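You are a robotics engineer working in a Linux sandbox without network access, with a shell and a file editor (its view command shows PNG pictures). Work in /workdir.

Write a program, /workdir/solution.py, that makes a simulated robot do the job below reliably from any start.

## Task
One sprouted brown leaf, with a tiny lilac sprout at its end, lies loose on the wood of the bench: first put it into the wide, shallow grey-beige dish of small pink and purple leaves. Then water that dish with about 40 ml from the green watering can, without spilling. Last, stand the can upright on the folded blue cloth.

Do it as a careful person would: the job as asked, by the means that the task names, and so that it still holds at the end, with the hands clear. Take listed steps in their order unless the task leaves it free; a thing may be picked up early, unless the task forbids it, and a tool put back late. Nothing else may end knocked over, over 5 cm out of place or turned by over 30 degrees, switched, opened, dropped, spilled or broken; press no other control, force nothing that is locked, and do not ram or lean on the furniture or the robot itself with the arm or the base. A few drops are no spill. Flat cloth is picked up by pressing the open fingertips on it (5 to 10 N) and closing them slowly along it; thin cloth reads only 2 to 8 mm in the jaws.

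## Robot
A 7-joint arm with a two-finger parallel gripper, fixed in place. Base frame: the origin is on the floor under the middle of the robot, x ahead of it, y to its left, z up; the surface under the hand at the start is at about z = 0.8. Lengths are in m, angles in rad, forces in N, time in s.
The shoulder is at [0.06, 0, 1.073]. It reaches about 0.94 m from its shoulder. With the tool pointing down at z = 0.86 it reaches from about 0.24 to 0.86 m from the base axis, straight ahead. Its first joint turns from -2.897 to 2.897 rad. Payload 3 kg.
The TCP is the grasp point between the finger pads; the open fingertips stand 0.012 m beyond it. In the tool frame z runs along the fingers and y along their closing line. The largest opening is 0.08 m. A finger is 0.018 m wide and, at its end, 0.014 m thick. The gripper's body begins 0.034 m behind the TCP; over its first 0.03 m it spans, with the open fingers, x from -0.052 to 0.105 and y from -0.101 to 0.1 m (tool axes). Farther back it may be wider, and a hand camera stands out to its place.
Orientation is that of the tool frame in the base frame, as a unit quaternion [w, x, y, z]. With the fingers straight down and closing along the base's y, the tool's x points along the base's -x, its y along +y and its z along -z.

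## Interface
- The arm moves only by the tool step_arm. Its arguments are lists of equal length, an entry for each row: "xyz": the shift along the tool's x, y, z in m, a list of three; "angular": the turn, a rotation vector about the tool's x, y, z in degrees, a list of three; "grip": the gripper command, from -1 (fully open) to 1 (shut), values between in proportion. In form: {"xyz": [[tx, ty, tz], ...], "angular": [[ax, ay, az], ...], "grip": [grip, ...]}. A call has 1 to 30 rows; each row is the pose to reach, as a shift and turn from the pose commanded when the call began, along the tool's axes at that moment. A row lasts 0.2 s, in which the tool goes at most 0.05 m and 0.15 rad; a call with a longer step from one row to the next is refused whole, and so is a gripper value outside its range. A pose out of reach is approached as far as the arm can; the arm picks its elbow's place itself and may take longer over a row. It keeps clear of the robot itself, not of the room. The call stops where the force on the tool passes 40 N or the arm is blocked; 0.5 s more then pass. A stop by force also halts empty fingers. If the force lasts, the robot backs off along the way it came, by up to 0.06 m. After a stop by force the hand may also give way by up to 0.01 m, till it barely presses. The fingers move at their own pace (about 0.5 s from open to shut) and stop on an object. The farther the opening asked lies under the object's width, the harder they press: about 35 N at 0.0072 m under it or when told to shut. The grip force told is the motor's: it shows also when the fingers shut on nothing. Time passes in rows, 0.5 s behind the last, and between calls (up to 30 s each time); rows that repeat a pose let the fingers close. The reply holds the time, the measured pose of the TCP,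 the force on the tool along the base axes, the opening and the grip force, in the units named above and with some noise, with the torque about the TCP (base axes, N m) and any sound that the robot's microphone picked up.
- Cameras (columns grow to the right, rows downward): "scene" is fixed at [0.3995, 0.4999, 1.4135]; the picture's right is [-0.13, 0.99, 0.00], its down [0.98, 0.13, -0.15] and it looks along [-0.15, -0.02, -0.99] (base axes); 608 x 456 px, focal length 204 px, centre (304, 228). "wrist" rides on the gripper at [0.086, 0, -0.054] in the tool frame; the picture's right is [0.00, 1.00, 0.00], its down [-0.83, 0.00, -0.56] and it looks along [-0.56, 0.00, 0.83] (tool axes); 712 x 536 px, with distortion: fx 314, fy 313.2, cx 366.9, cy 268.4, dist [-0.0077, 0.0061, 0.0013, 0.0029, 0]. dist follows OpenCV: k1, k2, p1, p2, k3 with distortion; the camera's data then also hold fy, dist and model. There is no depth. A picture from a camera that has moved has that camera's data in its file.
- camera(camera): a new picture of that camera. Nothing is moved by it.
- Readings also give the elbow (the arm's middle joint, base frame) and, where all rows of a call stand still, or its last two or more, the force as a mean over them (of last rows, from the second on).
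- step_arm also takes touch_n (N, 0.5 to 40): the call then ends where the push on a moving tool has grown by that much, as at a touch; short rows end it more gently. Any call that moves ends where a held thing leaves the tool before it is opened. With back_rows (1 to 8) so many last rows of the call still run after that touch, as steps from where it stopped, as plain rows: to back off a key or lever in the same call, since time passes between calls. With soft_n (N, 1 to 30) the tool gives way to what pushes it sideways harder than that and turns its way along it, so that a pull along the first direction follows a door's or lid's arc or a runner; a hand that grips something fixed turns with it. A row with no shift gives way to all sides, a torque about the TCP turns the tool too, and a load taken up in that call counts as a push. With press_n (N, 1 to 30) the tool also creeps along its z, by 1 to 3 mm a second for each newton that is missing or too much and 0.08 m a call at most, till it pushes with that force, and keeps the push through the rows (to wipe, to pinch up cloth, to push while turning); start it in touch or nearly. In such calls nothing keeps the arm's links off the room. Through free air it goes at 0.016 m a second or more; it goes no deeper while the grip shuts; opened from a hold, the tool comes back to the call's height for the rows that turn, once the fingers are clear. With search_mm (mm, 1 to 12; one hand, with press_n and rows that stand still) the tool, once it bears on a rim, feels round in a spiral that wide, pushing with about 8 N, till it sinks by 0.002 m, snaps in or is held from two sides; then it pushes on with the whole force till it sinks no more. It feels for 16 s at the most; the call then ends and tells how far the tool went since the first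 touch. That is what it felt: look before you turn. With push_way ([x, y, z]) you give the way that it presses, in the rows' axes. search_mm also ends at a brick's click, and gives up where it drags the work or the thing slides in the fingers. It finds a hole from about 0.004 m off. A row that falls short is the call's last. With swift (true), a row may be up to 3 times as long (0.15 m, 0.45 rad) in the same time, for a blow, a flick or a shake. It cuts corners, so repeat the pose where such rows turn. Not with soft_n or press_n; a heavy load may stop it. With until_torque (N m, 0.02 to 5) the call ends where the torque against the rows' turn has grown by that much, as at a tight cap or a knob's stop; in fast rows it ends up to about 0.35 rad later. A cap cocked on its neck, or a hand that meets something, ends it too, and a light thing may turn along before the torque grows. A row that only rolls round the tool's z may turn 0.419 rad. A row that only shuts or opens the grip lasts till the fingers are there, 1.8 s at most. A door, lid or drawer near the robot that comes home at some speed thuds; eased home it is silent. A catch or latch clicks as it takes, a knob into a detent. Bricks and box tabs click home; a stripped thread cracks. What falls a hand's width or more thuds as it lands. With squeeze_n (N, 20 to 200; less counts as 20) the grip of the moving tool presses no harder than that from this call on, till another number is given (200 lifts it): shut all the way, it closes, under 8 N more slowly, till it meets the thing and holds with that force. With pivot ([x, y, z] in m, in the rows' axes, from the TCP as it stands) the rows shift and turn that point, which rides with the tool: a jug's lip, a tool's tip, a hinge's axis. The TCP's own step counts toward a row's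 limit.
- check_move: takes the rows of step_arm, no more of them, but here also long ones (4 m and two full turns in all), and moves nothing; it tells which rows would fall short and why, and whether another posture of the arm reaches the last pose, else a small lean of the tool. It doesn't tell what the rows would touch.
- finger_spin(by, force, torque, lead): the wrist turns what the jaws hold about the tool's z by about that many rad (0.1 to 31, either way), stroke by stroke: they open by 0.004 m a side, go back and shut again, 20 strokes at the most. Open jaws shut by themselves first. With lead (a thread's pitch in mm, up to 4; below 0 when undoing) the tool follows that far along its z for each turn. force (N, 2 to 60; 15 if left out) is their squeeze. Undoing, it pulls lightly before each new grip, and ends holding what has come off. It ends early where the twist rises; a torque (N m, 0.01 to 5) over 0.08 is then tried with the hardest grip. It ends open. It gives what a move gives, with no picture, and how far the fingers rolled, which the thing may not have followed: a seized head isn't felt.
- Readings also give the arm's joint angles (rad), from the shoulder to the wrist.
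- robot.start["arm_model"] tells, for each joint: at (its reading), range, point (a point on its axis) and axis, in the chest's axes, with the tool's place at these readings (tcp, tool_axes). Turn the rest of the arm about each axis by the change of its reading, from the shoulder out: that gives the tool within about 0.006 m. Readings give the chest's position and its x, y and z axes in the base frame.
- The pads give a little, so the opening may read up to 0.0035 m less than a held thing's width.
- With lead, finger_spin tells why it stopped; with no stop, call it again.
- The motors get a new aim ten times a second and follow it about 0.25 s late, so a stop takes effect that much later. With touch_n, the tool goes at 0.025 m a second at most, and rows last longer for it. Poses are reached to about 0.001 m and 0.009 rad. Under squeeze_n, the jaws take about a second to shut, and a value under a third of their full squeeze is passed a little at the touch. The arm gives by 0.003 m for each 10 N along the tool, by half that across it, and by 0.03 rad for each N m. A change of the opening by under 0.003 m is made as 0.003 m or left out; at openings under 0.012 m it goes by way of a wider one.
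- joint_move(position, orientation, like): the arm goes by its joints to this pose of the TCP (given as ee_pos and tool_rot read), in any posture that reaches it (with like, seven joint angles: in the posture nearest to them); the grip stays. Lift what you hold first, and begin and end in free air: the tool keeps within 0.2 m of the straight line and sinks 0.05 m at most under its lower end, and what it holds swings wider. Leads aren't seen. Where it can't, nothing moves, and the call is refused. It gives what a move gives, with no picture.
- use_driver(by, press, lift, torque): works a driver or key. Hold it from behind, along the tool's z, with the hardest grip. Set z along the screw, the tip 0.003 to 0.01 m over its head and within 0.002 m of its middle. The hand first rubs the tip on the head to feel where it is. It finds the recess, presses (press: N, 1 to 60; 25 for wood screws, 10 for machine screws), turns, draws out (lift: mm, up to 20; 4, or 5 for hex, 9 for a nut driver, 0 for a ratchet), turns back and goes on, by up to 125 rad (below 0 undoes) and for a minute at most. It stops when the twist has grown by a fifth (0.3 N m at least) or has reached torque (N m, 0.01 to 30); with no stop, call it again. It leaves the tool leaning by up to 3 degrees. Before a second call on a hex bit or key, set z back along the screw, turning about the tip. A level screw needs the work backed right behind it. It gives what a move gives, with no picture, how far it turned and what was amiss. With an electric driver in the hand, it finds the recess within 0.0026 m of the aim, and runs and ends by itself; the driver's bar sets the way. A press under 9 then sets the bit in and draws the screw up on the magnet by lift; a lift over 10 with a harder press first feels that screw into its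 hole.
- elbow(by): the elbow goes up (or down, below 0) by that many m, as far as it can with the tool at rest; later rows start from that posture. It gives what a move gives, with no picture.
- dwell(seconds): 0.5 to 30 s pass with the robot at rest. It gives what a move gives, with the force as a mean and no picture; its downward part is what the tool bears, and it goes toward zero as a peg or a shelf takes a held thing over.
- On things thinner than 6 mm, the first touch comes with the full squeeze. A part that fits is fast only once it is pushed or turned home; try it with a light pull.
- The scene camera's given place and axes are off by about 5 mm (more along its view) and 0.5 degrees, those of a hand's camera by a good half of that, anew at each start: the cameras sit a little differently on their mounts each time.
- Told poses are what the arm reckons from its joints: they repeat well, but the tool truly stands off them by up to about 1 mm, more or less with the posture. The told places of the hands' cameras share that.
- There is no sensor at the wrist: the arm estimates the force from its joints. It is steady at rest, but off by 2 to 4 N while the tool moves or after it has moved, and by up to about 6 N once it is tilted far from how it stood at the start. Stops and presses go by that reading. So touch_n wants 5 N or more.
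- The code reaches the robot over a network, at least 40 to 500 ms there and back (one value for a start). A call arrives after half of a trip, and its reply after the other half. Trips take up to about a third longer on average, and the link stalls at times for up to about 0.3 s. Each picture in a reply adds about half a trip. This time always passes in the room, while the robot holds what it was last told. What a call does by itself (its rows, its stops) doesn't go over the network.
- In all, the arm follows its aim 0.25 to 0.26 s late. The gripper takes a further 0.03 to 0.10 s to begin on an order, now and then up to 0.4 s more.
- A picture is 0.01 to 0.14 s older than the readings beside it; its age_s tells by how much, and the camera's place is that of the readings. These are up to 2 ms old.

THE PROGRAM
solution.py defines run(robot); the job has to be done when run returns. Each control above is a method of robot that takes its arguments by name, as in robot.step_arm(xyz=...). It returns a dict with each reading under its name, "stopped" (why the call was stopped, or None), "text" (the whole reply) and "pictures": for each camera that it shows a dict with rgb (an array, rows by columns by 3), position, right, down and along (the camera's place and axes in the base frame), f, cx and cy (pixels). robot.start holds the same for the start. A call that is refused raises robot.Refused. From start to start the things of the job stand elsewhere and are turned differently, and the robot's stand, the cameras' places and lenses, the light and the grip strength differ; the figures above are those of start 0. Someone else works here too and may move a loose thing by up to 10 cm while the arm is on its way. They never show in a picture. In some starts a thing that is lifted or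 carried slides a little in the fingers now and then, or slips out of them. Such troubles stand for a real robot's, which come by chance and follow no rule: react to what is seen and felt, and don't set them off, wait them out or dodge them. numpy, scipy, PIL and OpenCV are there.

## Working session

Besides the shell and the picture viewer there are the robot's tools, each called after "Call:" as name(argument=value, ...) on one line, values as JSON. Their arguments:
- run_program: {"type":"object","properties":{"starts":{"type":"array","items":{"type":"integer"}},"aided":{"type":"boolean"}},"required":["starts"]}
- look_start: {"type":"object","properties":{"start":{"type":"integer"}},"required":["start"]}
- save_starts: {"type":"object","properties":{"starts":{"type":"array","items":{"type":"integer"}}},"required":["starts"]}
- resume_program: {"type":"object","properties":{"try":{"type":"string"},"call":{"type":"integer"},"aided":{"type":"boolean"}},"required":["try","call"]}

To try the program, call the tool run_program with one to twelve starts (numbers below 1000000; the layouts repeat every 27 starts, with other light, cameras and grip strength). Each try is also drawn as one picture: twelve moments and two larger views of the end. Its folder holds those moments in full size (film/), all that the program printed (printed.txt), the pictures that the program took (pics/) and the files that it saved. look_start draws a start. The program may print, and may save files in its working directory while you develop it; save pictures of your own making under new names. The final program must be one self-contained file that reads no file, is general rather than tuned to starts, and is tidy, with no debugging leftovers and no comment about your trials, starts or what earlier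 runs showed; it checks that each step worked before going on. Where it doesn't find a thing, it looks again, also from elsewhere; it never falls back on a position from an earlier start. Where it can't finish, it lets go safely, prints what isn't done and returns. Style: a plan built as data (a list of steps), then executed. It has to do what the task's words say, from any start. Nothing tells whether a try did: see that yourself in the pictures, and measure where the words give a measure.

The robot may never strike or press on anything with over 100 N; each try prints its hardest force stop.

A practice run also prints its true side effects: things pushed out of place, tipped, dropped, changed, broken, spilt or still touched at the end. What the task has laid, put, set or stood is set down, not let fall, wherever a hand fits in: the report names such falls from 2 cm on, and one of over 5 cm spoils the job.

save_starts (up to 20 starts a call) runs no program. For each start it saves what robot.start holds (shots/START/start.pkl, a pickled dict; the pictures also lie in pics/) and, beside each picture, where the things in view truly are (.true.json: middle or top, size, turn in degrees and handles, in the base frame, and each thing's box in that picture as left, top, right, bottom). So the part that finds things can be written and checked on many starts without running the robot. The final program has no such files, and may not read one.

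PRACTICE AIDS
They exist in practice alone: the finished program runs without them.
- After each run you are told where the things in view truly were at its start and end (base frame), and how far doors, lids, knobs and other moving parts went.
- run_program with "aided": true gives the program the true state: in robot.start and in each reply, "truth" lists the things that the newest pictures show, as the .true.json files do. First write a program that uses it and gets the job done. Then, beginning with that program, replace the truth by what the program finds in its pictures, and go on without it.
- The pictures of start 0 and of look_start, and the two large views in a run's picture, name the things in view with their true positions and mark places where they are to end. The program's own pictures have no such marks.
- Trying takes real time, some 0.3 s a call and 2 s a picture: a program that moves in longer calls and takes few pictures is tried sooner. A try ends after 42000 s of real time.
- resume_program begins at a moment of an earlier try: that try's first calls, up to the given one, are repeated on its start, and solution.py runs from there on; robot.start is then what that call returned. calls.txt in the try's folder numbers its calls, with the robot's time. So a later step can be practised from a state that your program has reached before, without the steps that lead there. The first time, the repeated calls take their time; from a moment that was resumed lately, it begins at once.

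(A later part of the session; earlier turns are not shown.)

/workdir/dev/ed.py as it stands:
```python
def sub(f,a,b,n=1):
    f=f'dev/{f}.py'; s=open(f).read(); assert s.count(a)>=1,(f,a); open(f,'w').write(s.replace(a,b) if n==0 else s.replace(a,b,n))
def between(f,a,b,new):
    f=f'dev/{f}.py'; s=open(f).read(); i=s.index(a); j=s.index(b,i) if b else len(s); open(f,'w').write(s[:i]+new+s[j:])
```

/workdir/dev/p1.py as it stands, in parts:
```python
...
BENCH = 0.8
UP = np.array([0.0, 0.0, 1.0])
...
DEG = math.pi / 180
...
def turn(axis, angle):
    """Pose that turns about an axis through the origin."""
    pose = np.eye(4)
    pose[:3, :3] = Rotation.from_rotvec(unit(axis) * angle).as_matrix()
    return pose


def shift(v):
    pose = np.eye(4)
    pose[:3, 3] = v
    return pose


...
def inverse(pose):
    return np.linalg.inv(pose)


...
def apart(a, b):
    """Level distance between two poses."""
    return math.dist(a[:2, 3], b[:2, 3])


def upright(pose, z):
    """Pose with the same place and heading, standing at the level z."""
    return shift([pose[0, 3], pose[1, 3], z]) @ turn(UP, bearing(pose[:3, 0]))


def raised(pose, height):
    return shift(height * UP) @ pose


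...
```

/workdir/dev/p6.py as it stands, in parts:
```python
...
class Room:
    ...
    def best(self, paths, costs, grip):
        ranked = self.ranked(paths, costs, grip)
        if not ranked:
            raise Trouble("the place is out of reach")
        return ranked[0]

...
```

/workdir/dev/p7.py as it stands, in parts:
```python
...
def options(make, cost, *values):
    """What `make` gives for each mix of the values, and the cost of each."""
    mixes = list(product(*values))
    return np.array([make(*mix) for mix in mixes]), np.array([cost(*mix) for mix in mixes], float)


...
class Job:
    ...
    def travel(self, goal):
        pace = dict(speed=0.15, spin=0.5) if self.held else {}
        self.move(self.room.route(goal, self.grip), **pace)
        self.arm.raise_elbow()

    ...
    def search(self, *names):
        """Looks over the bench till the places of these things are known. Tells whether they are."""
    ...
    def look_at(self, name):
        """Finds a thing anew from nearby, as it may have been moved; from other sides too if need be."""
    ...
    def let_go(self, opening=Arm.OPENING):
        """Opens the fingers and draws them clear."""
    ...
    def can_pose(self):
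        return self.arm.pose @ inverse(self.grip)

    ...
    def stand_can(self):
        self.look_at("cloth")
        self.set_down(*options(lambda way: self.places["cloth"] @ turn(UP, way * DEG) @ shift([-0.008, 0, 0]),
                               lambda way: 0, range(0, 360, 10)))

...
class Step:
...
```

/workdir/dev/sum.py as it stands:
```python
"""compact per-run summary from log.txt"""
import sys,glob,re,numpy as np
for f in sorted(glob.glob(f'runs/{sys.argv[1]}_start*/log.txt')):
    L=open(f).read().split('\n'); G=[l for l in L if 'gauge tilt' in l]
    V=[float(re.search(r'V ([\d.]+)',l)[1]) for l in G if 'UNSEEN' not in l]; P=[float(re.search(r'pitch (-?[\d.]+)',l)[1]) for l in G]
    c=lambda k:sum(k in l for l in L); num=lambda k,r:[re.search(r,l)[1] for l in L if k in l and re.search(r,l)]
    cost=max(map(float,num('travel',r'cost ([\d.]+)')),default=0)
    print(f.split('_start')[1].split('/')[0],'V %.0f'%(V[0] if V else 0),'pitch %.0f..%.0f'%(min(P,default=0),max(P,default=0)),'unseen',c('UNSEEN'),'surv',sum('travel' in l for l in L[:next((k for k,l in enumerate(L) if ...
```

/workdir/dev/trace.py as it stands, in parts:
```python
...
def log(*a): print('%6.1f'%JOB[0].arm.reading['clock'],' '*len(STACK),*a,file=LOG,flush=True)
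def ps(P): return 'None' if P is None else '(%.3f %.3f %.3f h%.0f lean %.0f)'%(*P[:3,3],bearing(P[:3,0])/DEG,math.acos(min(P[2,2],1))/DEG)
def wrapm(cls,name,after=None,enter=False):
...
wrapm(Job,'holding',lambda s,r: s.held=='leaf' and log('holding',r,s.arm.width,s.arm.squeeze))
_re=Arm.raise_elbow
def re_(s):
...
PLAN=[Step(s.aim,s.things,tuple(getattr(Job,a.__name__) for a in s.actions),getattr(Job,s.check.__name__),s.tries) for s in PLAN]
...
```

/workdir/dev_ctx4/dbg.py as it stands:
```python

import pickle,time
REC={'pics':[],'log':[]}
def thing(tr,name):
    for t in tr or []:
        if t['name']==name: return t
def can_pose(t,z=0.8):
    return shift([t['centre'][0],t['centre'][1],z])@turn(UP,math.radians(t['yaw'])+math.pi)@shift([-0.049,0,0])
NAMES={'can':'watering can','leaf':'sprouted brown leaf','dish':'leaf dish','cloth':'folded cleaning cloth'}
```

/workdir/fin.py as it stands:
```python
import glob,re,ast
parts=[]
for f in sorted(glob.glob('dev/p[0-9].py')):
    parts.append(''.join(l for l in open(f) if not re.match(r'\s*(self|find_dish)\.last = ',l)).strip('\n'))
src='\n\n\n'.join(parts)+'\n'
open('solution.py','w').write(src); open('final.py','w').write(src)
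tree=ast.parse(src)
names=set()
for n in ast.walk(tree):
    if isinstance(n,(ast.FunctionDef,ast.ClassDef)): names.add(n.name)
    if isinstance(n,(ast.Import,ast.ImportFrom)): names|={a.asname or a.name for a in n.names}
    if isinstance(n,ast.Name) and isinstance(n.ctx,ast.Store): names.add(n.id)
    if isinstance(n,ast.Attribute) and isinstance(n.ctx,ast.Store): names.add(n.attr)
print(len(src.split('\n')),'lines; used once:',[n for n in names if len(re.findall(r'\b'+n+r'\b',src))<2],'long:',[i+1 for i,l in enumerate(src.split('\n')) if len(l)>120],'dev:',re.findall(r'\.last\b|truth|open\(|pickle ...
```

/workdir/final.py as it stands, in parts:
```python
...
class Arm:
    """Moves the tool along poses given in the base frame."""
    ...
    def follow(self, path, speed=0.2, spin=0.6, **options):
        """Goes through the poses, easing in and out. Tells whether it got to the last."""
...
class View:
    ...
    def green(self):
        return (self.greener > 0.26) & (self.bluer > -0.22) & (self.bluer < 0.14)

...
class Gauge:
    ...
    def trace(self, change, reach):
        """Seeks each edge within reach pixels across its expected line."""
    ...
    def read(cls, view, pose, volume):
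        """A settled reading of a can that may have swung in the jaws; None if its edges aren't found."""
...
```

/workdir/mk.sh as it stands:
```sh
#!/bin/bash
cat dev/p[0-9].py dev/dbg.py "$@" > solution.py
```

```bash
cd /workdir && cat > dev/x_fault.py <<'EOF'

# fault injection (dev only): the can is first left on the cloth's edge
DONE=[]
def bad_stand(job):
    if DONE: return Job.stand_can(job)
    DONE.append(1)
    job.look_at("cloth"); cloth=job.places["cloth"]
    side=min((cloth@turn(UP,a*DEG) for a in (0,90,180,270)),key=lambda p:apart(p@shift([0.1,0,0]),job.places["dish"]))
    want=[0,90,180,45,135][int(abs(cloth[0,3])*1e5)%5]
    log('fault want',want)
    goals,costs=options(lambda way:side@shift([0.108,0,0])@turn(UP,way*DEG),lambda way:abs(abs(way)-want)/10,range(-180,180,15))
    P=goals@job.grip; g=P[job.room.best(np.stack([raised(P,0.04),P],1),costs,job.grip)]
    job.travel(raised(g,0.04)); job.arm.follow([raised(g,0.002)],speed=0.02,touch_n=7)
    job.places['can']=upright(job.can_pose(),BENCH); job.let_go()
    log('fault left',ps(inverse(side)@job.places['can']))
PLAN[2]=Step(PLAN[2].aim,PLAN[2].things,(Job.hold_can,bad_stand),PLAN[2].check)
EOF
python - <<'EOF'
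s=open('dev/trace.py').read()
if 'unhook' not in s:
    s=s.replace("_re=Arm.raise_elbow","wrapm(Job,'unhook',lambda s,r,b,a: log('unhook %.3f %.3f ratio %.2f'%(b.green.mean(),a.green.mean(),a.green.mean()/max(b.green.mean(),1e-6))))\n_re=Arm.raise_elbow")
open('dev/trace.py','w').write(s)
EOF
./mk.sh dev/trace.py dev/x_fault.py && echo built
```

```text
built
```

Call:
run_program(starts=[11,3,9,15,17,19,21,23])

```text
start 11: the program ran to its end; ended at 256 s after 159 calls; force stops 0; side effects: none; picture: runs/044_start11/film.png
truly, at the start (base frame, m): sprouted brown leaf middle [0.471, 0.193, 0.809], turned -118.0 degrees; leaf dish middle [0.775, 0.206, 0.819], turned -90.0 degrees; watering can middle [0.575, -0.204, 0.894], turned -86.0 degrees; folded cleaning cloth middle [0.304, 0.36, 0.81], turned 78.0 degrees; jade cutting middle [0.746, -0.15, 0.897], turned -90.0 degrees; clay pot with the jade middle [0.746, -0.15, 0.847], turned -90.0 degrees; tub of potting mix middle [0.53, -0.56, 0.831], turned -90.0 degrees
truly, at the end (base frame, m): sprouted brown leaf middle [0.779, 0.218, 0.828], turned 149.0 degrees; leaf dish middle [0.775, 0.206, 0.819], turned -90.0 degrees; watering can middle [0.306, 0.316, 0.914], turned 87.0 degrees; folded cleaning cloth middle [0.304, 0.36, 0.81], turned 78.0 degrees
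Poured 37 ml.
Trouble: the can doesn't stand in the middle of the cloth.
Done.

start 3: the program ran to its end; ended at 278 s after 171 calls; force stops 0; side effects: none; picture: runs/044_start3/film.png
truly, at the start (base frame, m): sprouted brown leaf middle [0.227, 0.524, 0.809], turned 52.0 degrees; leaf dish middle [0.194, 0.825, 0.819], turned 0.0 degrees; watering can middle [0.49, 0.584, 0.894], turned 141.0 degrees; folded cleaning cloth middle [0.386, 0.328, 0.81], turned -134.0 degrees; bare green leaf middle [0.215, 0.738, 0.821], turned 0.0 degrees; callused leaf middle [-0.061, 0.567, 0.809], turned 0.0 degrees; sprouted shrivelled leaf middle [0.177, 0.758, 0.823], turned 0.0 degrees; sprouted pink leaf middle [0.146, 0.754, 0.824], turned 0.0 degrees; callused leaf middle [-0.053, 0.596, 0.81], turned 0.0 degrees; bare shrivelled leaf middle [0.263, 0.765, 0.82], turned 3.0 degrees; sprouted purple leaf middle [0.218, 0.776, 0.823], turned 0.0 degrees; callused leaf middle [-0.066, 0.624, 0.808], turned 0.0 degrees; wide clay saucer middle [-0.09, 0.595, 0.811], turned 0.0 degrees
truly, at the end (base frame, m): sprouted brown leaf middle [0.184, 0.799, 0.835], turned 41.0 degrees; leaf dish middle [0.194, 0.825, 0.819], turned 0.0 degrees; watering can middle [0.359, 0.367, 0.914], turned -43.0 degrees; folded cleaning cloth middle [0.386, 0.328, 0.81], turned -134.0 degrees
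Poured 39 ml.
Trouble: the can doesn't stand in the middle of the cloth.
Done.

start 9: the program ran to its end; ended at 260 s after 164 calls; force stops 0; side effects: none; picture: runs/044_start9/film.png
truly, at the start (base frame, m): sprouted brown leaf middle [0.277, 0.524, 0.809], turned 52.0 degrees; leaf dish middle [0.244, 0.825, 0.819], turned 0.0 degrees; watering can middle [0.71, 0.611, 0.894], turned 150.0 degrees; folded cleaning cloth middle [0.325, 0.36, 0.81], turned 115.0 degrees; bare green leaf middle [0.265, 0.738, 0.821], turned 0.0 degrees; sprouted shrivelled leaf middle [0.227, 0.758, 0.823], turned 0.0 degrees; sprouted pink leaf middle [0.196, 0.754, 0.824], turned 0.0 degrees; bare shrivelled leaf middle [0.313, 0.765, 0.82], turned 3.0 degrees; sprouted purple leaf middle [0.268, 0.776, 0.823], turned 0.0 degrees
truly, at the end (base frame, m): sprouted brown leaf middle [0.235, 0.798, 0.834], turned 24.0 degrees; leaf dish middle [0.244, 0.825, 0.819], turned 0.0 degrees; watering can middle [0.373, 0.368, 0.914], turned -176.0 degrees; folded cleaning cloth middle [0.326, 0.359, 0.81], turned 115.0 degrees
Poured 40 ml.
Trouble: the can doesn't stand in the middle of the cloth.
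Done.

start 15: the program ran to its end; ended at 300 s after 180 calls; force stops 0; side effects: none; picture: runs/044_start15/film.png
truly, at the start (base frame, m): sprouted brown leaf middle [0.25, 0.538, 0.809], turned 75.0 degrees; leaf dish middle [0.194, 0.825, 0.819], turned 0.0 degrees; watering can middle [0.424, 0.569, 0.894], turned 85.0 degrees; folded cleaning cloth middle [0.184, 0.339, 0.81], turned -115.0 degrees
truly, at the end (base frame, m): sprouted brown leaf middle [0.185, 0.802, 0.837], turned -160.0 degrees; leaf dish middle [0.194, 0.825, 0.819], turned 0.0 degrees; watering can middle [0.224, 0.322, 0.914], turned 154.0 degrees; folded cleaning cloth middle [0.184, 0.339, 0.81], turned -115.0 degrees
Poured 39 ml.
Trouble: the can doesn't stand in the middle of the cloth.
Done.

start 17: the program ran to its end; ended at 286 s after 187 calls; force stops 0; side effects: none; picture: runs/044_start17/film.png
truly, at the start (base frame, m): sprouted brown leaf middle [0.301, 0.507, 0.809], turned 2.0 degrees; leaf dish middle [0.244, 0.825, 0.819], turned 0.0 degrees; watering can middle [0.635, 0.599, 0.894], turned -148.0 degrees; folded cleaning cloth middle [0.432, 0.351, 0.81], turned -115.0 degrees; callused leaf middle [-0.061, 0.566, 0.809], turned 0.0 degrees; callused leaf middle [-0.011, 0.567, 0.809], turned 0.0 degrees; callused leaf middle [-0.08, 0.596, 0.81], turned 0.0 degrees; wide clay saucer middle [-0.04, 0.595, 0.811], turned 0.0 degrees; callused leaf middle [-0.003, 0.596, 0.81], turned 0.0 degrees; callused leaf middle [-0.016, 0.624, 0.808], turned 0.0 degrees; bare long green leaf middle [-0.07, 0.759, 0.873], turned 0.0 degrees; sprouted yellowed leaf middle [-0.049, 0.768, 0.874], turned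 0.0 degrees; sprouted long green leaf middle [-0.088, 0.768, 0.875], turned 0.0 degrees; sprouted long green leaf middle [-0.026, 0.772, 0.874], turned 0.0 degrees; leaf brush middle [-0.26, 0.57, 0.805], turned 20.0 degrees; sprouted shrivelled leaf middle [-0.108, 0.776, 0.873], turned 1.0 degrees
truly, at the end (base frame, m): sprouted brown leaf middle [0.234, 0.819, 0.829], turned 6.0 degrees; leaf dish middle [0.244, 0.825, 0.819], turned 0.0 degrees; watering can middle [0.403, 0.383, 0.914], turned -45.0 degrees; folded cleaning cloth middle [0.432, 0.351, 0.81], turned -115.0 degrees
Poured 39 ml.
Trouble: the can doesn't stand in the middle of the cloth.
Trouble: the can isn't in the fingers.
Trouble: the can doesn't stand in the middle of the cloth.
Done.

start 19: the program ran to its end; ended at 270 s after 171 calls; force stops 0; side effects: none; picture: runs/044_start19/film.png
truly, at the start (base frame, m): leaf dish middle [0.244, 0.825, 0.819], turned 0.0 degrees; watering can middle [0.605, 0.61, 0.894], turned 175.0 degrees; folded cleaning cloth middle [0.358, 0.333, 0.81], turned 153.0 degrees
truly, at the end (base frame, m): sprouted brown leaf middle [0.237, 0.833, 0.828], turned -127.0 degrees; leaf dish middle [0.244, 0.825, 0.819], turned 0.0 degrees; watering can middle [0.401, 0.33, 0.914], turned 172.0 degrees; folded cleaning cloth middle [0.358, 0.333, 0.81], turned 153.0 degrees
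Poured 41 ml.
Trouble: the can doesn't stand in the middle of the cloth.
Done.

start 21: the program ran to its end; ended at 350 s after 188 calls; force stops 0; side effects: none; picture: runs/044_start21/film.png
truly, at the start (base frame, m): sprouted brown leaf middle [0.264, 0.594, 0.809], turned 69.0 degrees; leaf dish middle [0.244, 0.875, 0.819], turned 0.0 degrees; watering can middle [0.658, 0.603, 0.894], turned -22.0 degrees; folded cleaning cloth middle [0.139, 0.382, 0.81], turned -58.0 degrees
truly, at the end (base frame, m): sprouted brown leaf middle [0.232, 0.841, 0.836], turned 19.0 degrees; leaf dish middle [0.244, 0.875, 0.819], turned 0.0 degrees; watering can middle [0.18, 0.366, 0.914], turned 152.0 degrees; folded cleaning cloth middle [0.139, 0.382, 0.81], turned -58.0 degrees
Poured 40 ml.
Trouble: the can doesn't stand in the middle of the cloth.
Done.

start 23: the program ran to its end; ended at 305 s after 174 calls; force stops 0; side effects: none; picture: runs/044_start23/film.png
truly, at the start (base frame, m): sprouted brown leaf middle [0.292, 0.503, 0.809], turned -80.0 degrees; leaf dish middle [0.244, 0.825, 0.819], turned 0.0 degrees; watering can middle [0.566, 0.524, 0.894], turned -132.0 degrees; folded cleaning cloth middle [0.26, 0.327, 0.81], turned 135.0 degrees
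truly, at the end (base frame, m): sprouted brown leaf middle [0.233, 0.797, 0.833], turned 6.0 degrees; leaf dish middle [0.244, 0.825, 0.819], turned 0.0 degrees; watering can middle [0.298, 0.307, 0.914], turned 145.0 degrees; folded cleaning cloth middle [0.26, 0.327, 0.81], turned 135.0 degrees
Poured 38 ml.
Trouble: the can doesn't stand in the middle of the cloth.
Trouble: the can isn't in the fingers.
Trouble: the can doesn't stand in the middle of the cloth.
Trouble: the can isn't in the fingers.
Trouble: the can doesn't stand in the middle of the cloth.
Done.
```

```bash
cd /workdir; python dev/sum.py 044 | cut -c1-170; python - <<'EOF'
import glob,re
for f in sorted(glob.glob('runs/044_start*/log.txt')):
    L=open(f).read(); after=L[L.index('fault want'):]
    print(f[9:-8],'want',re.search(r'fault want (\d+)',L)[1],'leans',re.findall(r'find can .*lean (\d+)',after),'ratios',re.findall(r'unhook ([\d.]+) ([\d.]+) ratio ([\d.]+)',L) and ['%s/%s'%(a[1:],r[1:4]) for b,a,r in re.findall(r'unhook ([\d.]+) ([\d.]+) ratio ([\d.]+)',L)],'over',max(map(float,re.findall(r'over ([\d.]+)',L))))
EOF
for s in 17 23; do echo == $s; grep -B4 "isn't in the fingers" runs/044_start$s/log.txt | cut -c1-170; done
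```

```text
11 V 272 pitch 15..16 unseen 0 surv 2 park 1 dishlooks 1 notfound 1 sightF 0 0 pinch ['1.1'] chg ['0.86'] cost 1.25 !! 1
15 V 279 pitch 14..16 unseen 0 surv 1 park 2 dishlooks 1 notfound 0 sightF 0 0 pinch ['1.6'] chg ['1.0'] cost 1.06 !! 1
17 V 246 pitch 19..23 unseen 0 surv 1 park 1 dishlooks 1 notfound 0 sightF 0 0 pinch ['1.0'] chg ['0.97'] cost 2.73 !! 3
19 V 319 pitch 16..22 unseen 0 surv 2 park 1 dishlooks 1 notfound 2 sightF 0 0 pinch ['1.4'] chg ['0.96'] cost 0.84 !! 1
21 V 261 pitch 14..16 unseen 0 surv 2 park 2 dishlooks 1 notfound 3 sightF 0 0 pinch ['1.7'] chg ['0.88'] cost 1.15 !! 1
23 V 297 pitch 15..22 unseen 0 surv 1 park 1 dishlooks 1 notfound 0 sightF 0 0 pinch ['1.0'] chg ['0.95'] cost 2.97 !! 5
3 V 258 pitch 15..16 unseen 0 surv 1 park 1 dishlooks 1 notfound 0 sightF 0 0 pinch ['1.5'] chg ['0.94'] cost 0.99 !! 1
9 V 296 pitch 15..16 unseen 0 surv 1 park 2 dishlooks 1 notfound 0 sightF 0 0 pinch ['2.3'] chg ['0.97'] cost 0.67 !! 1
start11 want 180 leans ['13', '13', '13', '0', '0'] ratios ['.058/.57', '.050/.55', '.056/.62'] over 0.0
start15 want 180 leans ['12', '11', '12', '0', '0'] ratios ['.068/.56', '.048/.53', '.051/.50', '.052/.52'] over 0.012
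start17 want 0 leans ['12', '12', '13', '12', '12', '12', '0', '0'] ratios ['.038/.55', '.045/.56', '.049/.49', '.042/.50'] over 0.03
start19 want 0 leans ['11', '11', '11', '0', '0'] ratios ['.040/.55', '.051/.50', '.054/.58'] over 0.017
start21 want 180 leans ['12', '12', '12', '0', '0'] ratios ['.045/.67', '.057/.61', '.061/.52', '.053/.56'] over 0.059
start23 want 180 leans ['12', '12', '12', '12', '12', '12', '0', '0', '0', '0'] ratios ['.058/.64', '.052/.59', '.070/.53', '.052/.58', '.044/.50'] over 0.048
start3 want 0 leans ['11', '11', '10', '0', '0'] ratios ['.037/.56', '.059/.60', '.042/.50'] over 0.0
start9 want 135 leans ['11', '10', '11', '0', '0'] ratios ['.064/.54', '.064/.63', '.055/.52', '.051/.56'] over 0.002
== 17
 185.0     sight can True (0.332 0.406 0.815 h154 lean 13) 
 189.2     send True {'touch_n': 12} z 0.9881 aim 0.9883 w 0.0799 0.0 F [-2.6, 0.5, -0.5]  
 191.4     send True {'squeeze_n': 20} z 0.9882 aim 0.9881 w 0.0162 20.3 F [-2.9, 0.6, -0.6]  
 193.7     send False {} z 1.0301 aim 1.0328 w 0.0 16.1 F [-1.1, 0.5, -0.2] stopped in row 9: the held thing left the tool; the commanded pose is now the measured one 
 193.7     !! take the can isn't in the fingers
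== 23
 172.1     sight can True (0.187 0.416 0.814 h-45 lean 12) 
 176.5     send True {'touch_n': 12} z 0.9885 aim 0.9880 w 0.0802 0.0 F [-1.1, 0.9, 0.8]  
 181.0     send True {'squeeze_n': 20} z 0.9886 aim 0.9885 w 0.016 20.0 F [-0.9, 0.9, 0.9]  
 183.1     send False {} z 1.0231 aim 1.0318 w 0.0 5.4 F [0.1, 1.2, -1.0] stopped in row 8: the held thing left the tool; the commanded pose is now the measured one 
 183.1     !! take the can isn't in the fingers
--
 237.5    sight can True (0.310 0.526 0.800 h-30 lean 0) 
 241.9    send True {'touch_n': 12} z 0.9754 aim 0.9751 w 0.0802 0.1 F [-0.4, 0.3, -0.2]  
 244.2    send True {'squeeze_n': 200} z 0.9755 aim 0.9754 w 0.016 38.9 F [-0.5, 0.7, -0.2]  
 246.7    send False {} z 1.0026 aim 1.0091 w 0.0 30.5 F [0.7, 2.1, -0.8] stopped in row 11: the held thing left the tool; the commanded pose is now the measured one 
 246.7    !! take the can isn't in the fingers
```

```bash
cd /workdir && for s in 17 21 23; do echo == $s; python - <<EOF
import re
L=open('runs/044_start$s/log.txt').read().split('\n'); ctx=''
for l in L:
    if '> ' in l: ctx=l.split('> ')[1]
    m=re.search(r'cost ([\d.]+)',l); o=re.search(r'over ([\d.]+)',l)
    if m and (float(m[1])>1.3 or (o and float(o[1])>0.02)): print(ctx,'|',re.sub(r' +',' ',l)[:150])
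EOF
done
```

```text
== 17
look_at dish |  67.4 travel [ 65. 70. 27. 195. -0. -0.] route 0 cost 2.73 len 0.22 q [ 1.02 0.51 0.16 1.35 -0.07 1.29 -2.22] over 0.000
look_at dish |  75.7 travel [ 75. 66. 25. 268. -0. 0.] route 7 cost 0.64 len 0.19 q [ 0.96 0.38 0.41 1.63 -0.16 1.16 -3.26] over 0.030
look_at cloth |  162.1 travel [ 51. 49. 24. -26. -0. 22.] route 0 cost 0.95 len 0.90 q [ 0.68 -0.06 0.09 2.21 0.39 1.15 1.03] over 0.024
== 21
look_at cloth |  245.1 travel [ 89. 51. 23. 123. -0. 14.] route 0 cost 0.48 len 0.27 q [ 1.18 0.06 0.44 2.07 -0.16 1.24 -0.46] over 0.059
== 23
look_at dish |  71.0 travel [ 66. 70. 27. 195. -0. -7.] route 0 cost 2.97 len 0.24 q [ 1.01 0.55 0.14 1.28 0.02 1.39 -2.27] over 0.000
look_at cloth |  147.7 travel [ 77. 45. 23. 135. -0. 15.] route 0 cost 0.45 len 0.27 q [ 1.05 -0.17 0.35 2.34 -0.17 1.12 -0.87] over 0.048
```

View /workdir/runs/044_start23/film.png

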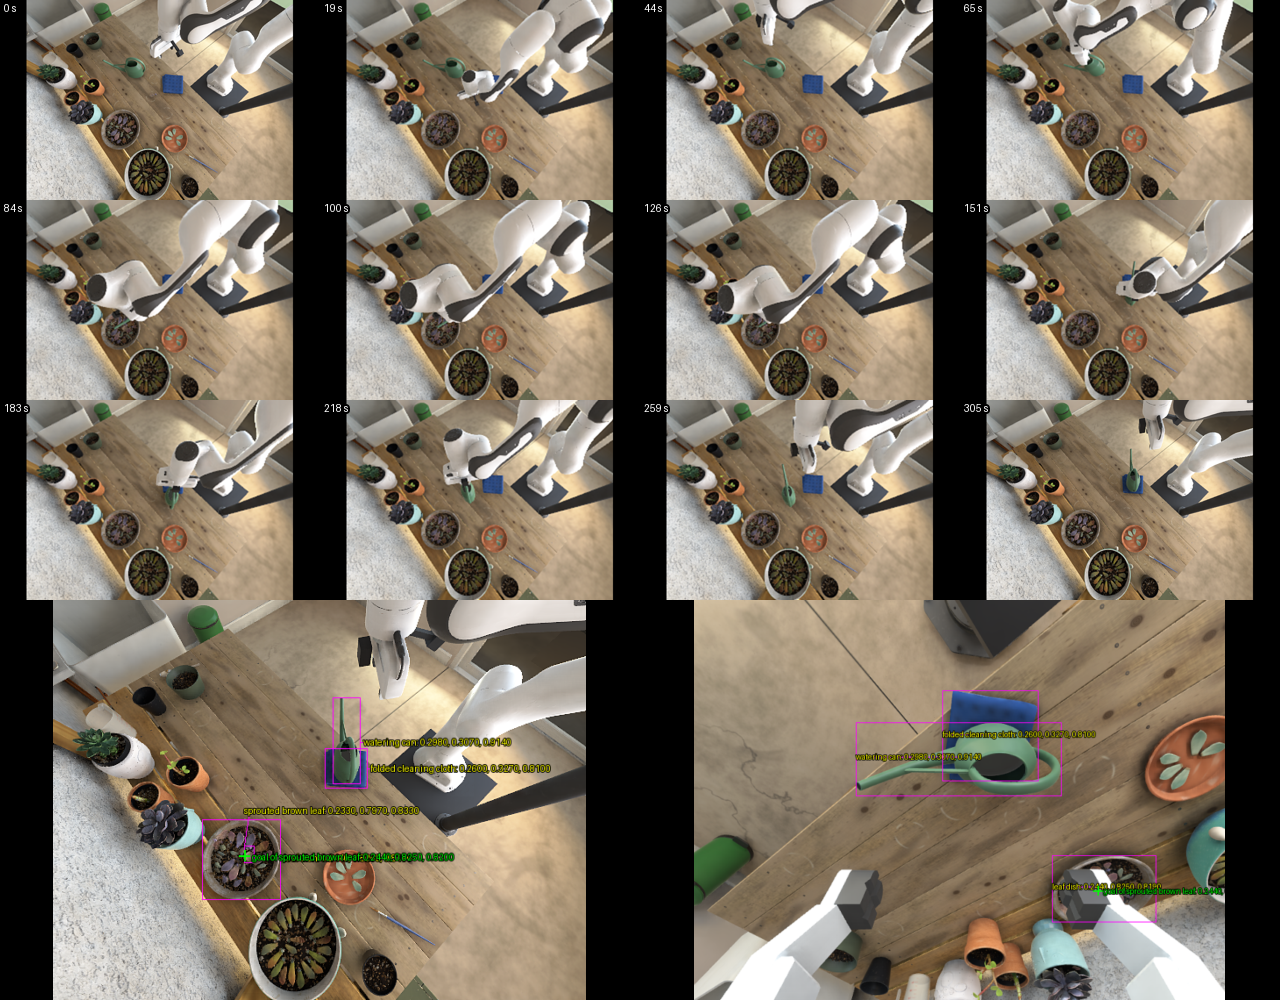

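```bash
cd /workdir && python dev/sum.py 032 | sed 's/.*cost//' | tr '\n' ' '; echo; python fin.py && mkdir -p dev_ctx7 && cp dev/p[0-9].py dev_ctx7/; python -c "print([ (s, s%27) for s in [40501,43203,45905,48607,51309,54011,56713,59415,62117,64819,67521,70223]])"
```

```text
 0.68 !! 0  1.06 !! 0  0.6 !! 0  2.85 !! 0  1.18 !! 0  0.69 !! 2  0.69 !! 0  1.18 !! 0  0.7 !! 0  2.87 !! 0  1.12 !! 0  0.61 !! 0 
1501 lines; used once: [] long: [1290] dev: []
[(40501, 1), (43203, 3), (45905, 5), (48607, 7), (51309, 9), (54011, 11), (56713, 13), (59415, 15), (62117, 17), (64819, 19), (67521, 21), (70223, 23)]
```

Call:
run_program(starts=[40501,43203,45905,48607,51309,54011,56713,59415,62117,64819,67521,70223])

```text
start 40501: the program ran to its end; ended at 207 s after 141 calls; force stops 0; side effects: none; picture: runs/045_start40501/film.png
truly, at the start (base frame, m): sprouted brown leaf middle [0.227, 0.524, 0.809], turned 52.0 degrees; leaf dish middle [0.194, 0.825, 0.819], turned 0.0 degrees; watering can middle [0.565, 0.568, 0.894], turned -111.0 degrees; folded cleaning cloth middle [0.176, 0.347, 0.81], turned 16.0 degrees; callused leaf middle [-0.061, 0.567, 0.809], turned 0.0 degrees; callused leaf middle [-0.053, 0.596, 0.81], turned 0.0 degrees; callused leaf middle [-0.111, 0.566, 0.809], turned 0.0 degrees; wide clay saucer middle [-0.09, 0.595, 0.811], turned 0.0 degrees; callused leaf middle [-0.066, 0.624, 0.808], turned 0.0 degrees; callused leaf middle [-0.13, 0.596, 0.81], turned 0.0 degrees; sprouted long green leaf middle [-0.076, 0.772, 0.874], turned 0.0 degrees; sprouted yellowed leaf middle [-0.099, 0.768, 0.874], turned 0.0 degrees; bare long green leaf middle [-0.12, 0.759, 0.873], turned 0.0 degrees; bare long green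 leaf middle [-0.052, 0.785, 0.873], turned 0.0 degrees; sprouted long green leaf middle [-0.138, 0.768, 0.875], turned 0.0 degrees; sprouted shrivelled leaf middle [-0.158, 0.776, 0.873], turned 1.0 degrees
truly, at the end (base frame, m): sprouted brown leaf middle [0.187, 0.796, 0.833], turned 30.0 degrees; leaf dish middle [0.194, 0.825, 0.819], turned 0.0 degrees; watering can middle [0.215, 0.344, 0.914], turned 167.0 degrees; folded cleaning cloth middle [0.176, 0.347, 0.81], turned 16.0 degrees
Poured 38 ml.
Done.

start 43203: the program ran to its end; ended at 214 s after 181 calls; force stops 0; side effects: none; picture: runs/045_start43203/film.png
truly, at the start (base frame, m): sprouted brown leaf middle [0.227, 0.524, 0.809], turned 52.0 degrees; leaf dish middle [0.194, 0.825, 0.819], turned 0.0 degrees; watering can middle [0.49, 0.584, 0.894], turned 141.0 degrees; folded cleaning cloth middle [0.386, 0.328, 0.81], turned -134.0 degrees
truly, at the end (base frame, m): sprouted brown leaf middle [0.184, 0.798, 0.833], turned 31.0 degrees; leaf dish middle [0.194, 0.825, 0.819], turned 0.0 degrees; watering can middle [0.423, 0.341, 0.914], turned -165.0 degrees; folded cleaning cloth middle [0.386, 0.328, 0.81], turned -134.0 degrees
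Trouble: the can isn't in the fingers.
Trouble: the dish hasn't got its water.
Poured 44 ml.
Done.

start 45905: the program ran to its end; ended at 197 s after 144 calls; force stops 0; side effects: none; picture: runs/045_start45905/film.png
truly, at the start (base frame, m): sprouted brown leaf middle [0.349, 0.538, 0.809], turned 132.0 degrees; leaf dish middle [0.294, 0.825, 0.819], turned 0.0 degrees; watering can middle [0.722, 0.544, 0.894], turned -159.0 degrees; folded cleaning cloth middle [0.381, 0.343, 0.81], turned -157.0 degrees; bare green leaf middle [0.315, 0.738, 0.821], turned 0.0 degrees; callused leaf middle [0.039, 0.567, 0.809], turned 0.0 degrees; sprouted pink leaf middle [0.246, 0.754, 0.824], turned 0.0 degrees; sprouted shrivelled leaf middle [0.277, 0.758, 0.823], turned 0.0 degrees; callused leaf middle [0.047, 0.596, 0.81], turned 0.0 degrees; sprouted purple leaf middle [0.318, 0.776, 0.823], turned 0.0 degrees; bare shrivelled leaf middle [0.363, 0.765, 0.82], turned 3.0 degrees; callused leaf middle [0.034, 0.624, 0.808], turned 0.0 degrees; wide clay saucer middle [0.01, 0.595, 0.811], turned 0.0 degrees
truly, at the end (base frame, m): sprouted brown leaf middle [0.281, 0.776, 0.835], turned -174.0 degrees; leaf dish middle [0.294, 0.825, 0.819], turned 0.0 degrees; watering can middle [0.418, 0.358, 0.914], turned -169.0 degrees; folded cleaning cloth middle [0.381, 0.343, 0.81], turned -157.0 degrees
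Poured 39 ml.
Done.

start 48607: the program ran to its end; ended at 217 s after 169 calls; force stops 0; side effects: none; picture: runs/045_start48607/film.png
truly, at the start (base frame, m): sprouted brown leaf middle [0.141, 0.54, 0.809], turned 106.0 degrees; leaf dish middle [0.144, 0.825, 0.819], turned 0.0 degrees; watering can middle [0.606, 0.618, 0.894], turned 153.0 degrees; folded cleaning cloth middle [0.297, 0.324, 0.81], turned 166.0 degrees
truly, at the end (base frame, m): sprouted brown leaf middle [0.138, 0.8, 0.834], turned 43.0 degrees; leaf dish middle [0.144, 0.825, 0.819], turned 0.0 degrees; watering can middle [0.335, 0.323, 0.914], turned 165.0 degrees; folded cleaning cloth middle [0.297, 0.324, 0.81], turned 166.0 degrees
Poured 41 ml.
Done.

start 51309: the program ran to its end; ended at 261 s after 142 calls; force stops 0; side effects: none; picture: runs/045_start51309/film.png
truly, at the start (base frame, m): sprouted brown leaf middle [0.277, 0.524, 0.809], turned 52.0 degrees; leaf dish middle [0.244, 0.825, 0.819], turned 0.0 degrees; watering can middle [0.71, 0.611, 0.894], turned 150.0 degrees; folded cleaning cloth middle [0.325, 0.36, 0.81], turned 115.0 degrees
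truly, at the end (base frame, m): sprouted brown leaf middle [0.234, 0.798, 0.834], turned 29.0 degrees; leaf dish middle [0.244, 0.825, 0.819], turned 0.0 degrees; watering can middle [0.367, 0.375, 0.914], turned -166.0 degrees; folded cleaning cloth middle [0.325, 0.36, 0.81], turned 115.0 degrees
Poured 41 ml.
Done.

start 54011: the program ran to its end; ended at 192 s after 142 calls; force stops 0; side effects: none; picture: runs/045_start54011/film.png
truly, at the start (base frame, m): sprouted brown leaf middle [0.471, 0.193, 0.809], turned -118.0 degrees; leaf dish middle [0.775, 0.206, 0.819], turned -90.0 degrees; watering can middle [0.575, -0.204, 0.894], turned -86.0 degrees; folded cleaning cloth middle [0.304, 0.36, 0.81], turned 78.0 degrees; callused leaf middle [0.517, 0.461, 0.809], turned -90.0 degrees; callused leaf middle [0.516, 0.511, 0.809], turned -90.0 degrees; callused leaf middle [0.546, 0.453, 0.81], turned -90.0 degrees; wide clay saucer middle [0.545, 0.49, 0.811], turned -90.0 degrees; callused leaf middle [0.546, 0.53, 0.81], turned -90.0 degrees; callused leaf middle [0.574, 0.466, 0.808], turned -90.0 degrees
truly, at the end (base frame, m): sprouted brown leaf middle [0.78, 0.214, 0.828], turned 147.0 degrees; leaf dish middle [0.775, 0.206, 0.819], turned -90.0 degrees; watering can middle [0.353, 0.352, 0.914], turned 176.0 degrees; folded cleaning cloth middle [0.304, 0.36, 0.81], turned 78.0 degrees
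Poured 41 ml.
Done.

start 56713: the program ran to its end; ended at 235 s after 136 calls; force stops 0; side effects: none; picture: runs/045_start56713/film.png
truly, at the start (base frame, m): sprouted brown leaf middle [0.327, 0.516, 0.809], turned -143.0 degrees; leaf dish middle [0.294, 0.825, 0.819], turned 0.0 degrees; watering can middle [0.674, 0.529, 0.894], turned -180.0 degrees; folded cleaning cloth middle [0.168, 0.327, 0.81], turned -128.0 degrees; callused leaf middle [-0.011, 0.566, 0.809], turned 0.0 degrees; callused leaf middle [0.039, 0.567, 0.809], turned 0.0 degrees; callused leaf middle [-0.03, 0.596, 0.81], turned 0.0 degrees; wide clay saucer middle [0.01, 0.595, 0.811], turned 0.0 degrees; callused leaf middle [0.047, 0.596, 0.81], turned 0.0 degrees; callused leaf middle [0.034, 0.624, 0.808], turned 0.0 degrees; leaf brush middle [-0.21, 0.57, 0.805], turned 20.0 degrees; bare long green leaf middle [-0.02, 0.759, 0.873], turned 0.0 degrees; sprouted long green leaf middle [-0.038, 0.768, 0.875], turned 0.0 degrees; sprouted yellowed leaf middle [0.001, 0.768, 0.874], turned 0.0 degrees; sprouted shrivelled leaf middle [-0.058, 0.776, 0.873], turned 1.0 degrees; sprouted long green leaf middle [0.024, 0.772, 0.874], turned 0.0 degrees
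truly, at the end (base frame, m): sprouted brown leaf middle [0.285, 0.823, 0.834], turned -160.0 degrees; leaf dish middle [0.294, 0.825, 0.819], turned 0.0 degrees; watering can middle [0.208, 0.318, 0.914], turned 160.0 degrees; folded cleaning cloth middle [0.168, 0.327, 0.81], turned -128.0 degrees
Trouble: the arm stopped short (out of reach).
Trouble: the dish hasn't got its water.
Poured 37 ml.
Done.

start 59415: the program ran to its end; ended at 195 s after 137 calls; force stops 0; side effects: none; picture: runs/045_start59415/film.png
truly, at the start (base frame, m): sprouted brown leaf middle [0.25, 0.538, 0.809], turned 75.0 degrees; leaf dish middle [0.194, 0.825, 0.819], turned 0.0 degrees; watering can middle [0.424, 0.569, 0.894], turned 85.0 degrees; folded cleaning cloth middle [0.184, 0.339, 0.81], turned -115.0 degrees
truly, at the end (base frame, m): sprouted brown leaf middle [0.188, 0.798, 0.836], turned -155.0 degrees; leaf dish middle [0.194, 0.825, 0.819], turned 0.0 degrees; watering can middle [0.225, 0.333, 0.914], turned 164.0 degrees; folded cleaning cloth middle [0.184, 0.339, 0.81], turned -115.0 degrees
Poured 40 ml.
Done.

start 62117: the program ran to its end; ended at 199 s after 129 calls; force stops 0; side effects: none; picture: runs/045_start62117/film.png
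truly, at the start (base frame, m): sprouted brown leaf middle [0.301, 0.507, 0.809], turned 2.0 degrees; leaf dish middle [0.244, 0.825, 0.819], turned 0.0 degrees; watering can middle [0.635, 0.599, 0.894], turned -148.0 degrees; folded cleaning cloth middle [0.432, 0.351, 0.81], turned -115.0 degrees; callused leaf middle [-0.061, 0.566, 0.809], turned 0.0 degrees; callused leaf middle [-0.011, 0.567, 0.809], turned 0.0 degrees; callused leaf middle [-0.08, 0.596, 0.81], turned 0.0 degrees; wide clay saucer middle [-0.04, 0.595, 0.811], turned 0.0 degrees; callused leaf middle [-0.003, 0.596, 0.81], turned 0.0 degrees; callused leaf middle [-0.016, 0.624, 0.808], turned 0.0 degrees; leaf brush middle [-0.26, 0.57, 0.805], turned 20.0 degrees; bare long green leaf middle [-0.07, 0.759, 0.873], turned 0.0 degrees; sprouted yellowed leaf middle [-0.049, 0.768, 0.874], turned 0.0 degrees; sprouted long green leaf middle [-0.088, 0.768, 0.875], turned 0.0 degrees; sprouted shrivelled leaf middle [-0.108, 0.776, 0.873], turned 1.0 degrees; sprouted long green leaf middle [-0.026, 0.772, 0.874], turned 0.0 degrees
truly, at the end (base frame, m): sprouted brown leaf middle [0.235, 0.799, 0.834], turned 35.0 degrees; leaf dish middle [0.244, 0.825, 0.819], turned 0.0 degrees; watering can middle [0.462, 0.368, 0.914], turned -166.0 degrees; folded cleaning cloth middle [0.432, 0.351, 0.81], turned -115.0 degrees
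Poured 41 ml.
Done.

start 64819: the program ran to its end; ended at 203 s after 135 calls; force stops 0; side effects: none; picture: runs/045_start64819/film.png
truly, at the start (base frame, m): sprouted brown leaf middle [0.289, 0.553, 0.809], turned 40.0 degrees; leaf dish middle [0.244, 0.825, 0.819], turned 0.0 degrees; watering can middle [0.605, 0.61, 0.894], turned 175.0 degrees; folded cleaning cloth middle [0.358, 0.333, 0.81], turned 153.0 degrees; bare green leaf middle [0.265, 0.738, 0.821], turned 0.0 degrees; sprouted pink leaf middle [0.196, 0.754, 0.824], turned 0.0 degrees; sprouted shrivelled leaf middle [0.227, 0.758, 0.823], turned 0.0 degrees; wide clay saucer middle [-0.04, 0.595, 0.811], turned 0.0 degrees; sprouted purple leaf middle [0.268, 0.776, 0.823], turned 0.0 degrees; bare shrivelled leaf middle [0.313, 0.765, 0.82], turned 3.0 degrees; bare green leaf middle [0.177, 0.794, 0.821], turned 0.0 degrees; sprouted pink leaf middle [0.214, 0.798, 0.824], turned 0.0 degrees; sprouted purple leaf middle [0.297, 0.802, 0.823], turned 0.0 degrees; sprouted pink leaf middle [0.258, 0.816, 0.824], turned 0.0 degrees; bare green leaf middle [0.171, 0.819, 0.821], turned 0.0 degrees; sprouted pink leaf middle [0.322, 0.816, 0.823], turned 0.0 degrees
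truly, at the end (base frame, m): sprouted brown leaf middle [0.236, 0.799, 0.834], turned 33.0 degrees; leaf dish middle [0.244, 0.825, 0.819], turned 0.0 degrees; watering can middle [0.399, 0.354, 0.914], turned -168.0 degrees; folded cleaning cloth middle [0.358, 0.333, 0.81], turned 153.0 degrees
Trouble: the arm stopped short (out of reach).
Trouble: the dish hasn't got its water.
Poured 37 ml.
Done.

start 67521: the program ran to its end; ended at 251 s after 174 calls; force stops 0; side effects: none; picture: runs/045_start67521/film.png
truly, at the start (base frame, m): sprouted brown leaf middle [0.264, 0.594, 0.809], turned 69.0 degrees; leaf dish middle [0.244, 0.875, 0.819], turned 0.0 degrees; watering can middle [0.658, 0.603, 0.894], turned -22.0 degrees; folded cleaning cloth middle [0.139, 0.382, 0.81], turned -58.0 degrees; callused leaf middle [-0.011, 0.617, 0.809], turned 0.0 degrees; callused leaf middle [-0.003, 0.646, 0.81], turned 0.0 degrees; callused leaf middle [-0.061, 0.616, 0.809], turned 0.0 degrees; wide clay saucer middle [-0.04, 0.645, 0.811], turned 0.0 degrees; callused leaf middle [-0.016, 0.674, 0.808], turned 0.0 degrees
truly, at the end (base frame, m): sprouted brown leaf middle [0.228, 0.838, 0.836], turned 16.0 degrees; leaf dish middle [0.244, 0.875, 0.819], turned 0.0 degrees; watering can middle [0.181, 0.38, 0.914], turned 171.0 degrees; folded cleaning cloth middle [0.139, 0.382, 0.81], turned -58.0 degrees
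Trouble: the can isn't in the fingers.
Trouble: the dish hasn't got its water.
Poured 43 ml.
Done.

start 70223: the program ran to its end; ended at 175 s after 126 calls; force stops 0; side effects: none; picture: runs/045_start70223/film.png
truly, at the start (base frame, m): sprouted brown leaf middle [0.292, 0.503, 0.809], turned -80.0 degrees; leaf dish middle [0.244, 0.825, 0.819], turned 0.0 degrees; watering can middle [0.566, 0.524, 0.894], turned -132.0 degrees; folded cleaning cloth middle [0.26, 0.327, 0.81], turned 135.0 degrees
truly, at the end (base frame, m): sprouted brown leaf middle [0.236, 0.795, 0.833], turned 24.0 degrees; leaf dish middle [0.244, 0.825, 0.819], turned 0.0 degrees; watering can middle [0.298, 0.32, 0.914], turned 154.0 degrees; folded cleaning cloth middle [0.26, 0.327, 0.81], turned 135.0 degrees
Poured 36 ml.
Done.
```

```bash
cd /workdir; sed -n 1290p solution.py; for s in 56713 64819; do echo == $s; ls runs/045_start$s; awk '$2>=40 && $2<=140' runs/045_start$s/calls.txt | awk '{printf "%s:%s:%s ",$1,$2,substr($4,1,4)}'; echo; done
```

```text
        """Notes how the can hangs, as it may slide, and how full it is. Gives its tilt, and whether the water was seen."""
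== 56713
calls.txt
film
film.png
pics
printed.txt
solution.py
17:40.4:step 18:40.7:came 19:45.0:step 20:45.3:came 21:52.5:step 22:52.8:came 23:57.3:step 24:59.7:step 25:63.4:step 26:64.7:step 27:66.2:step 28:66.5:came 29:68.2:step 30:73.4:step 31:77.8:step 32:78.2:came 33:82.3:step 34:84.1:step 35:84.4:came 36:86.8:step 37:87.1:came 38:90.0:step 39:90.4:came 40:96.0:step 41:96.5:came 42:103.2:step 43:103.5:came 44:108.0:step 45:110.4:step 46:114.1:step 47:115.5:step 48:115.9:came 49:117.4:step 50:119.1:step 51:119.4:came 52:120.1:came 53:124.7:step 54:125.0:came 55:128.2:step 56:129.8:dwel 57:130.1:came 58:132.7:step 59:134.4:dwel 60:134.7:came 61:137.3:step 62:138.9:dwel 63:139.2:came 
== 64819
calls.txt
film
film.png
pics
printed.txt
solution.py
19:40.2:step 20:40.3:came 21:46.6:step 22:46.7:came 23:50.9:step 24:53.2:step 25:56.8:step 26:57.6:step 27:58.9:step 28:59.0:came 29:60.3:step 30:64.9:step 31:69.3:step 32:69.4:came 33:73.1:step 34:74.8:step 35:74.9:came 36:77.0:step 37:77.1:came 38:79.6:step 39:79.8:came 40:85.3:step 41:85.4:came 42:91.7:step 43:91.9:came 44:96.0:step 45:98.2:step 46:101.7:step 47:102.9:step 48:103.0:came 49:104.3:step 50:106.6:step 51:106.7:came 52:107.1:came 53:111.7:step 54:111.8:came 55:114.9:step 56:116.4:dwel 57:116.5:came 58:118.8:step 59:120.2:dwel 60:120.4:came 61:122.7:step 62:124.1:dwel 63:124.3:came 64:125.5:step 65:127.0:dwel 66:127.1:came 67:128.8:dwel 68:128.9:came 69:130.6:dwel 70:130.7:came 71:132.4:dwel 72:132.5:came 73:134.2:dwel 74:134.3:came 75:134.6:came 76:135.9:step 77:137.2:dwel 78:137.3:came 79:138.7:dwel 80:138.9:came 
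```

View /workdir/runs/045_start64819/film.png

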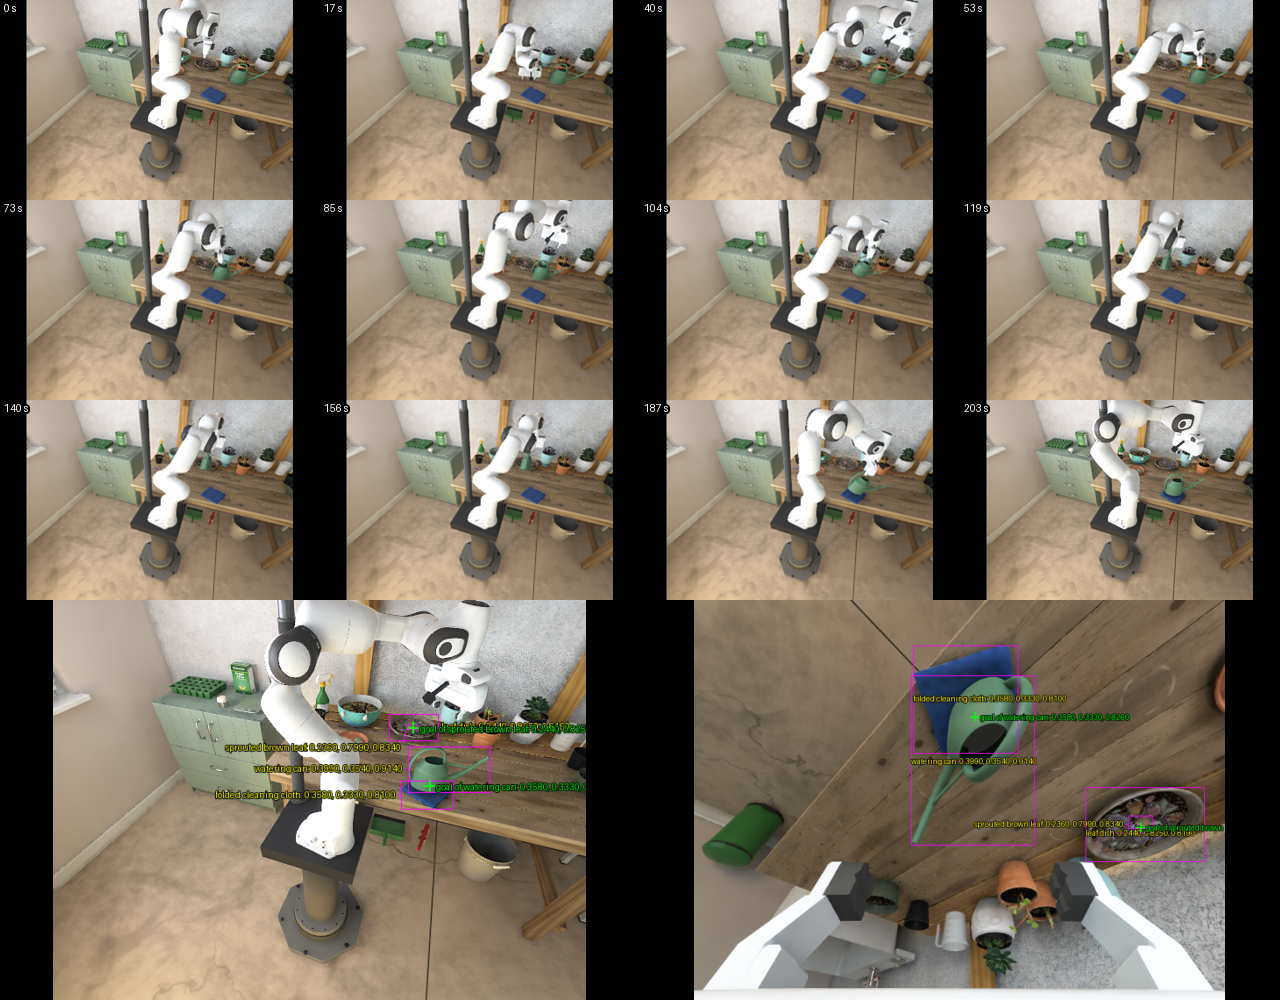

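```bash
cd /workdir && python - <<'EOF'
exec(open('dev/ed.py').read())
sub('p7','''"""Notes how the can hangs, as it may slide, and how full it is. Gives its tilt, and whether the water was seen."""''','''"""Notes how the can hangs now and how full it is. Gives its tilt, and whether the water was seen."""''')
EOF
./mk.sh dev/trace.py && echo built
```

```text
built
```

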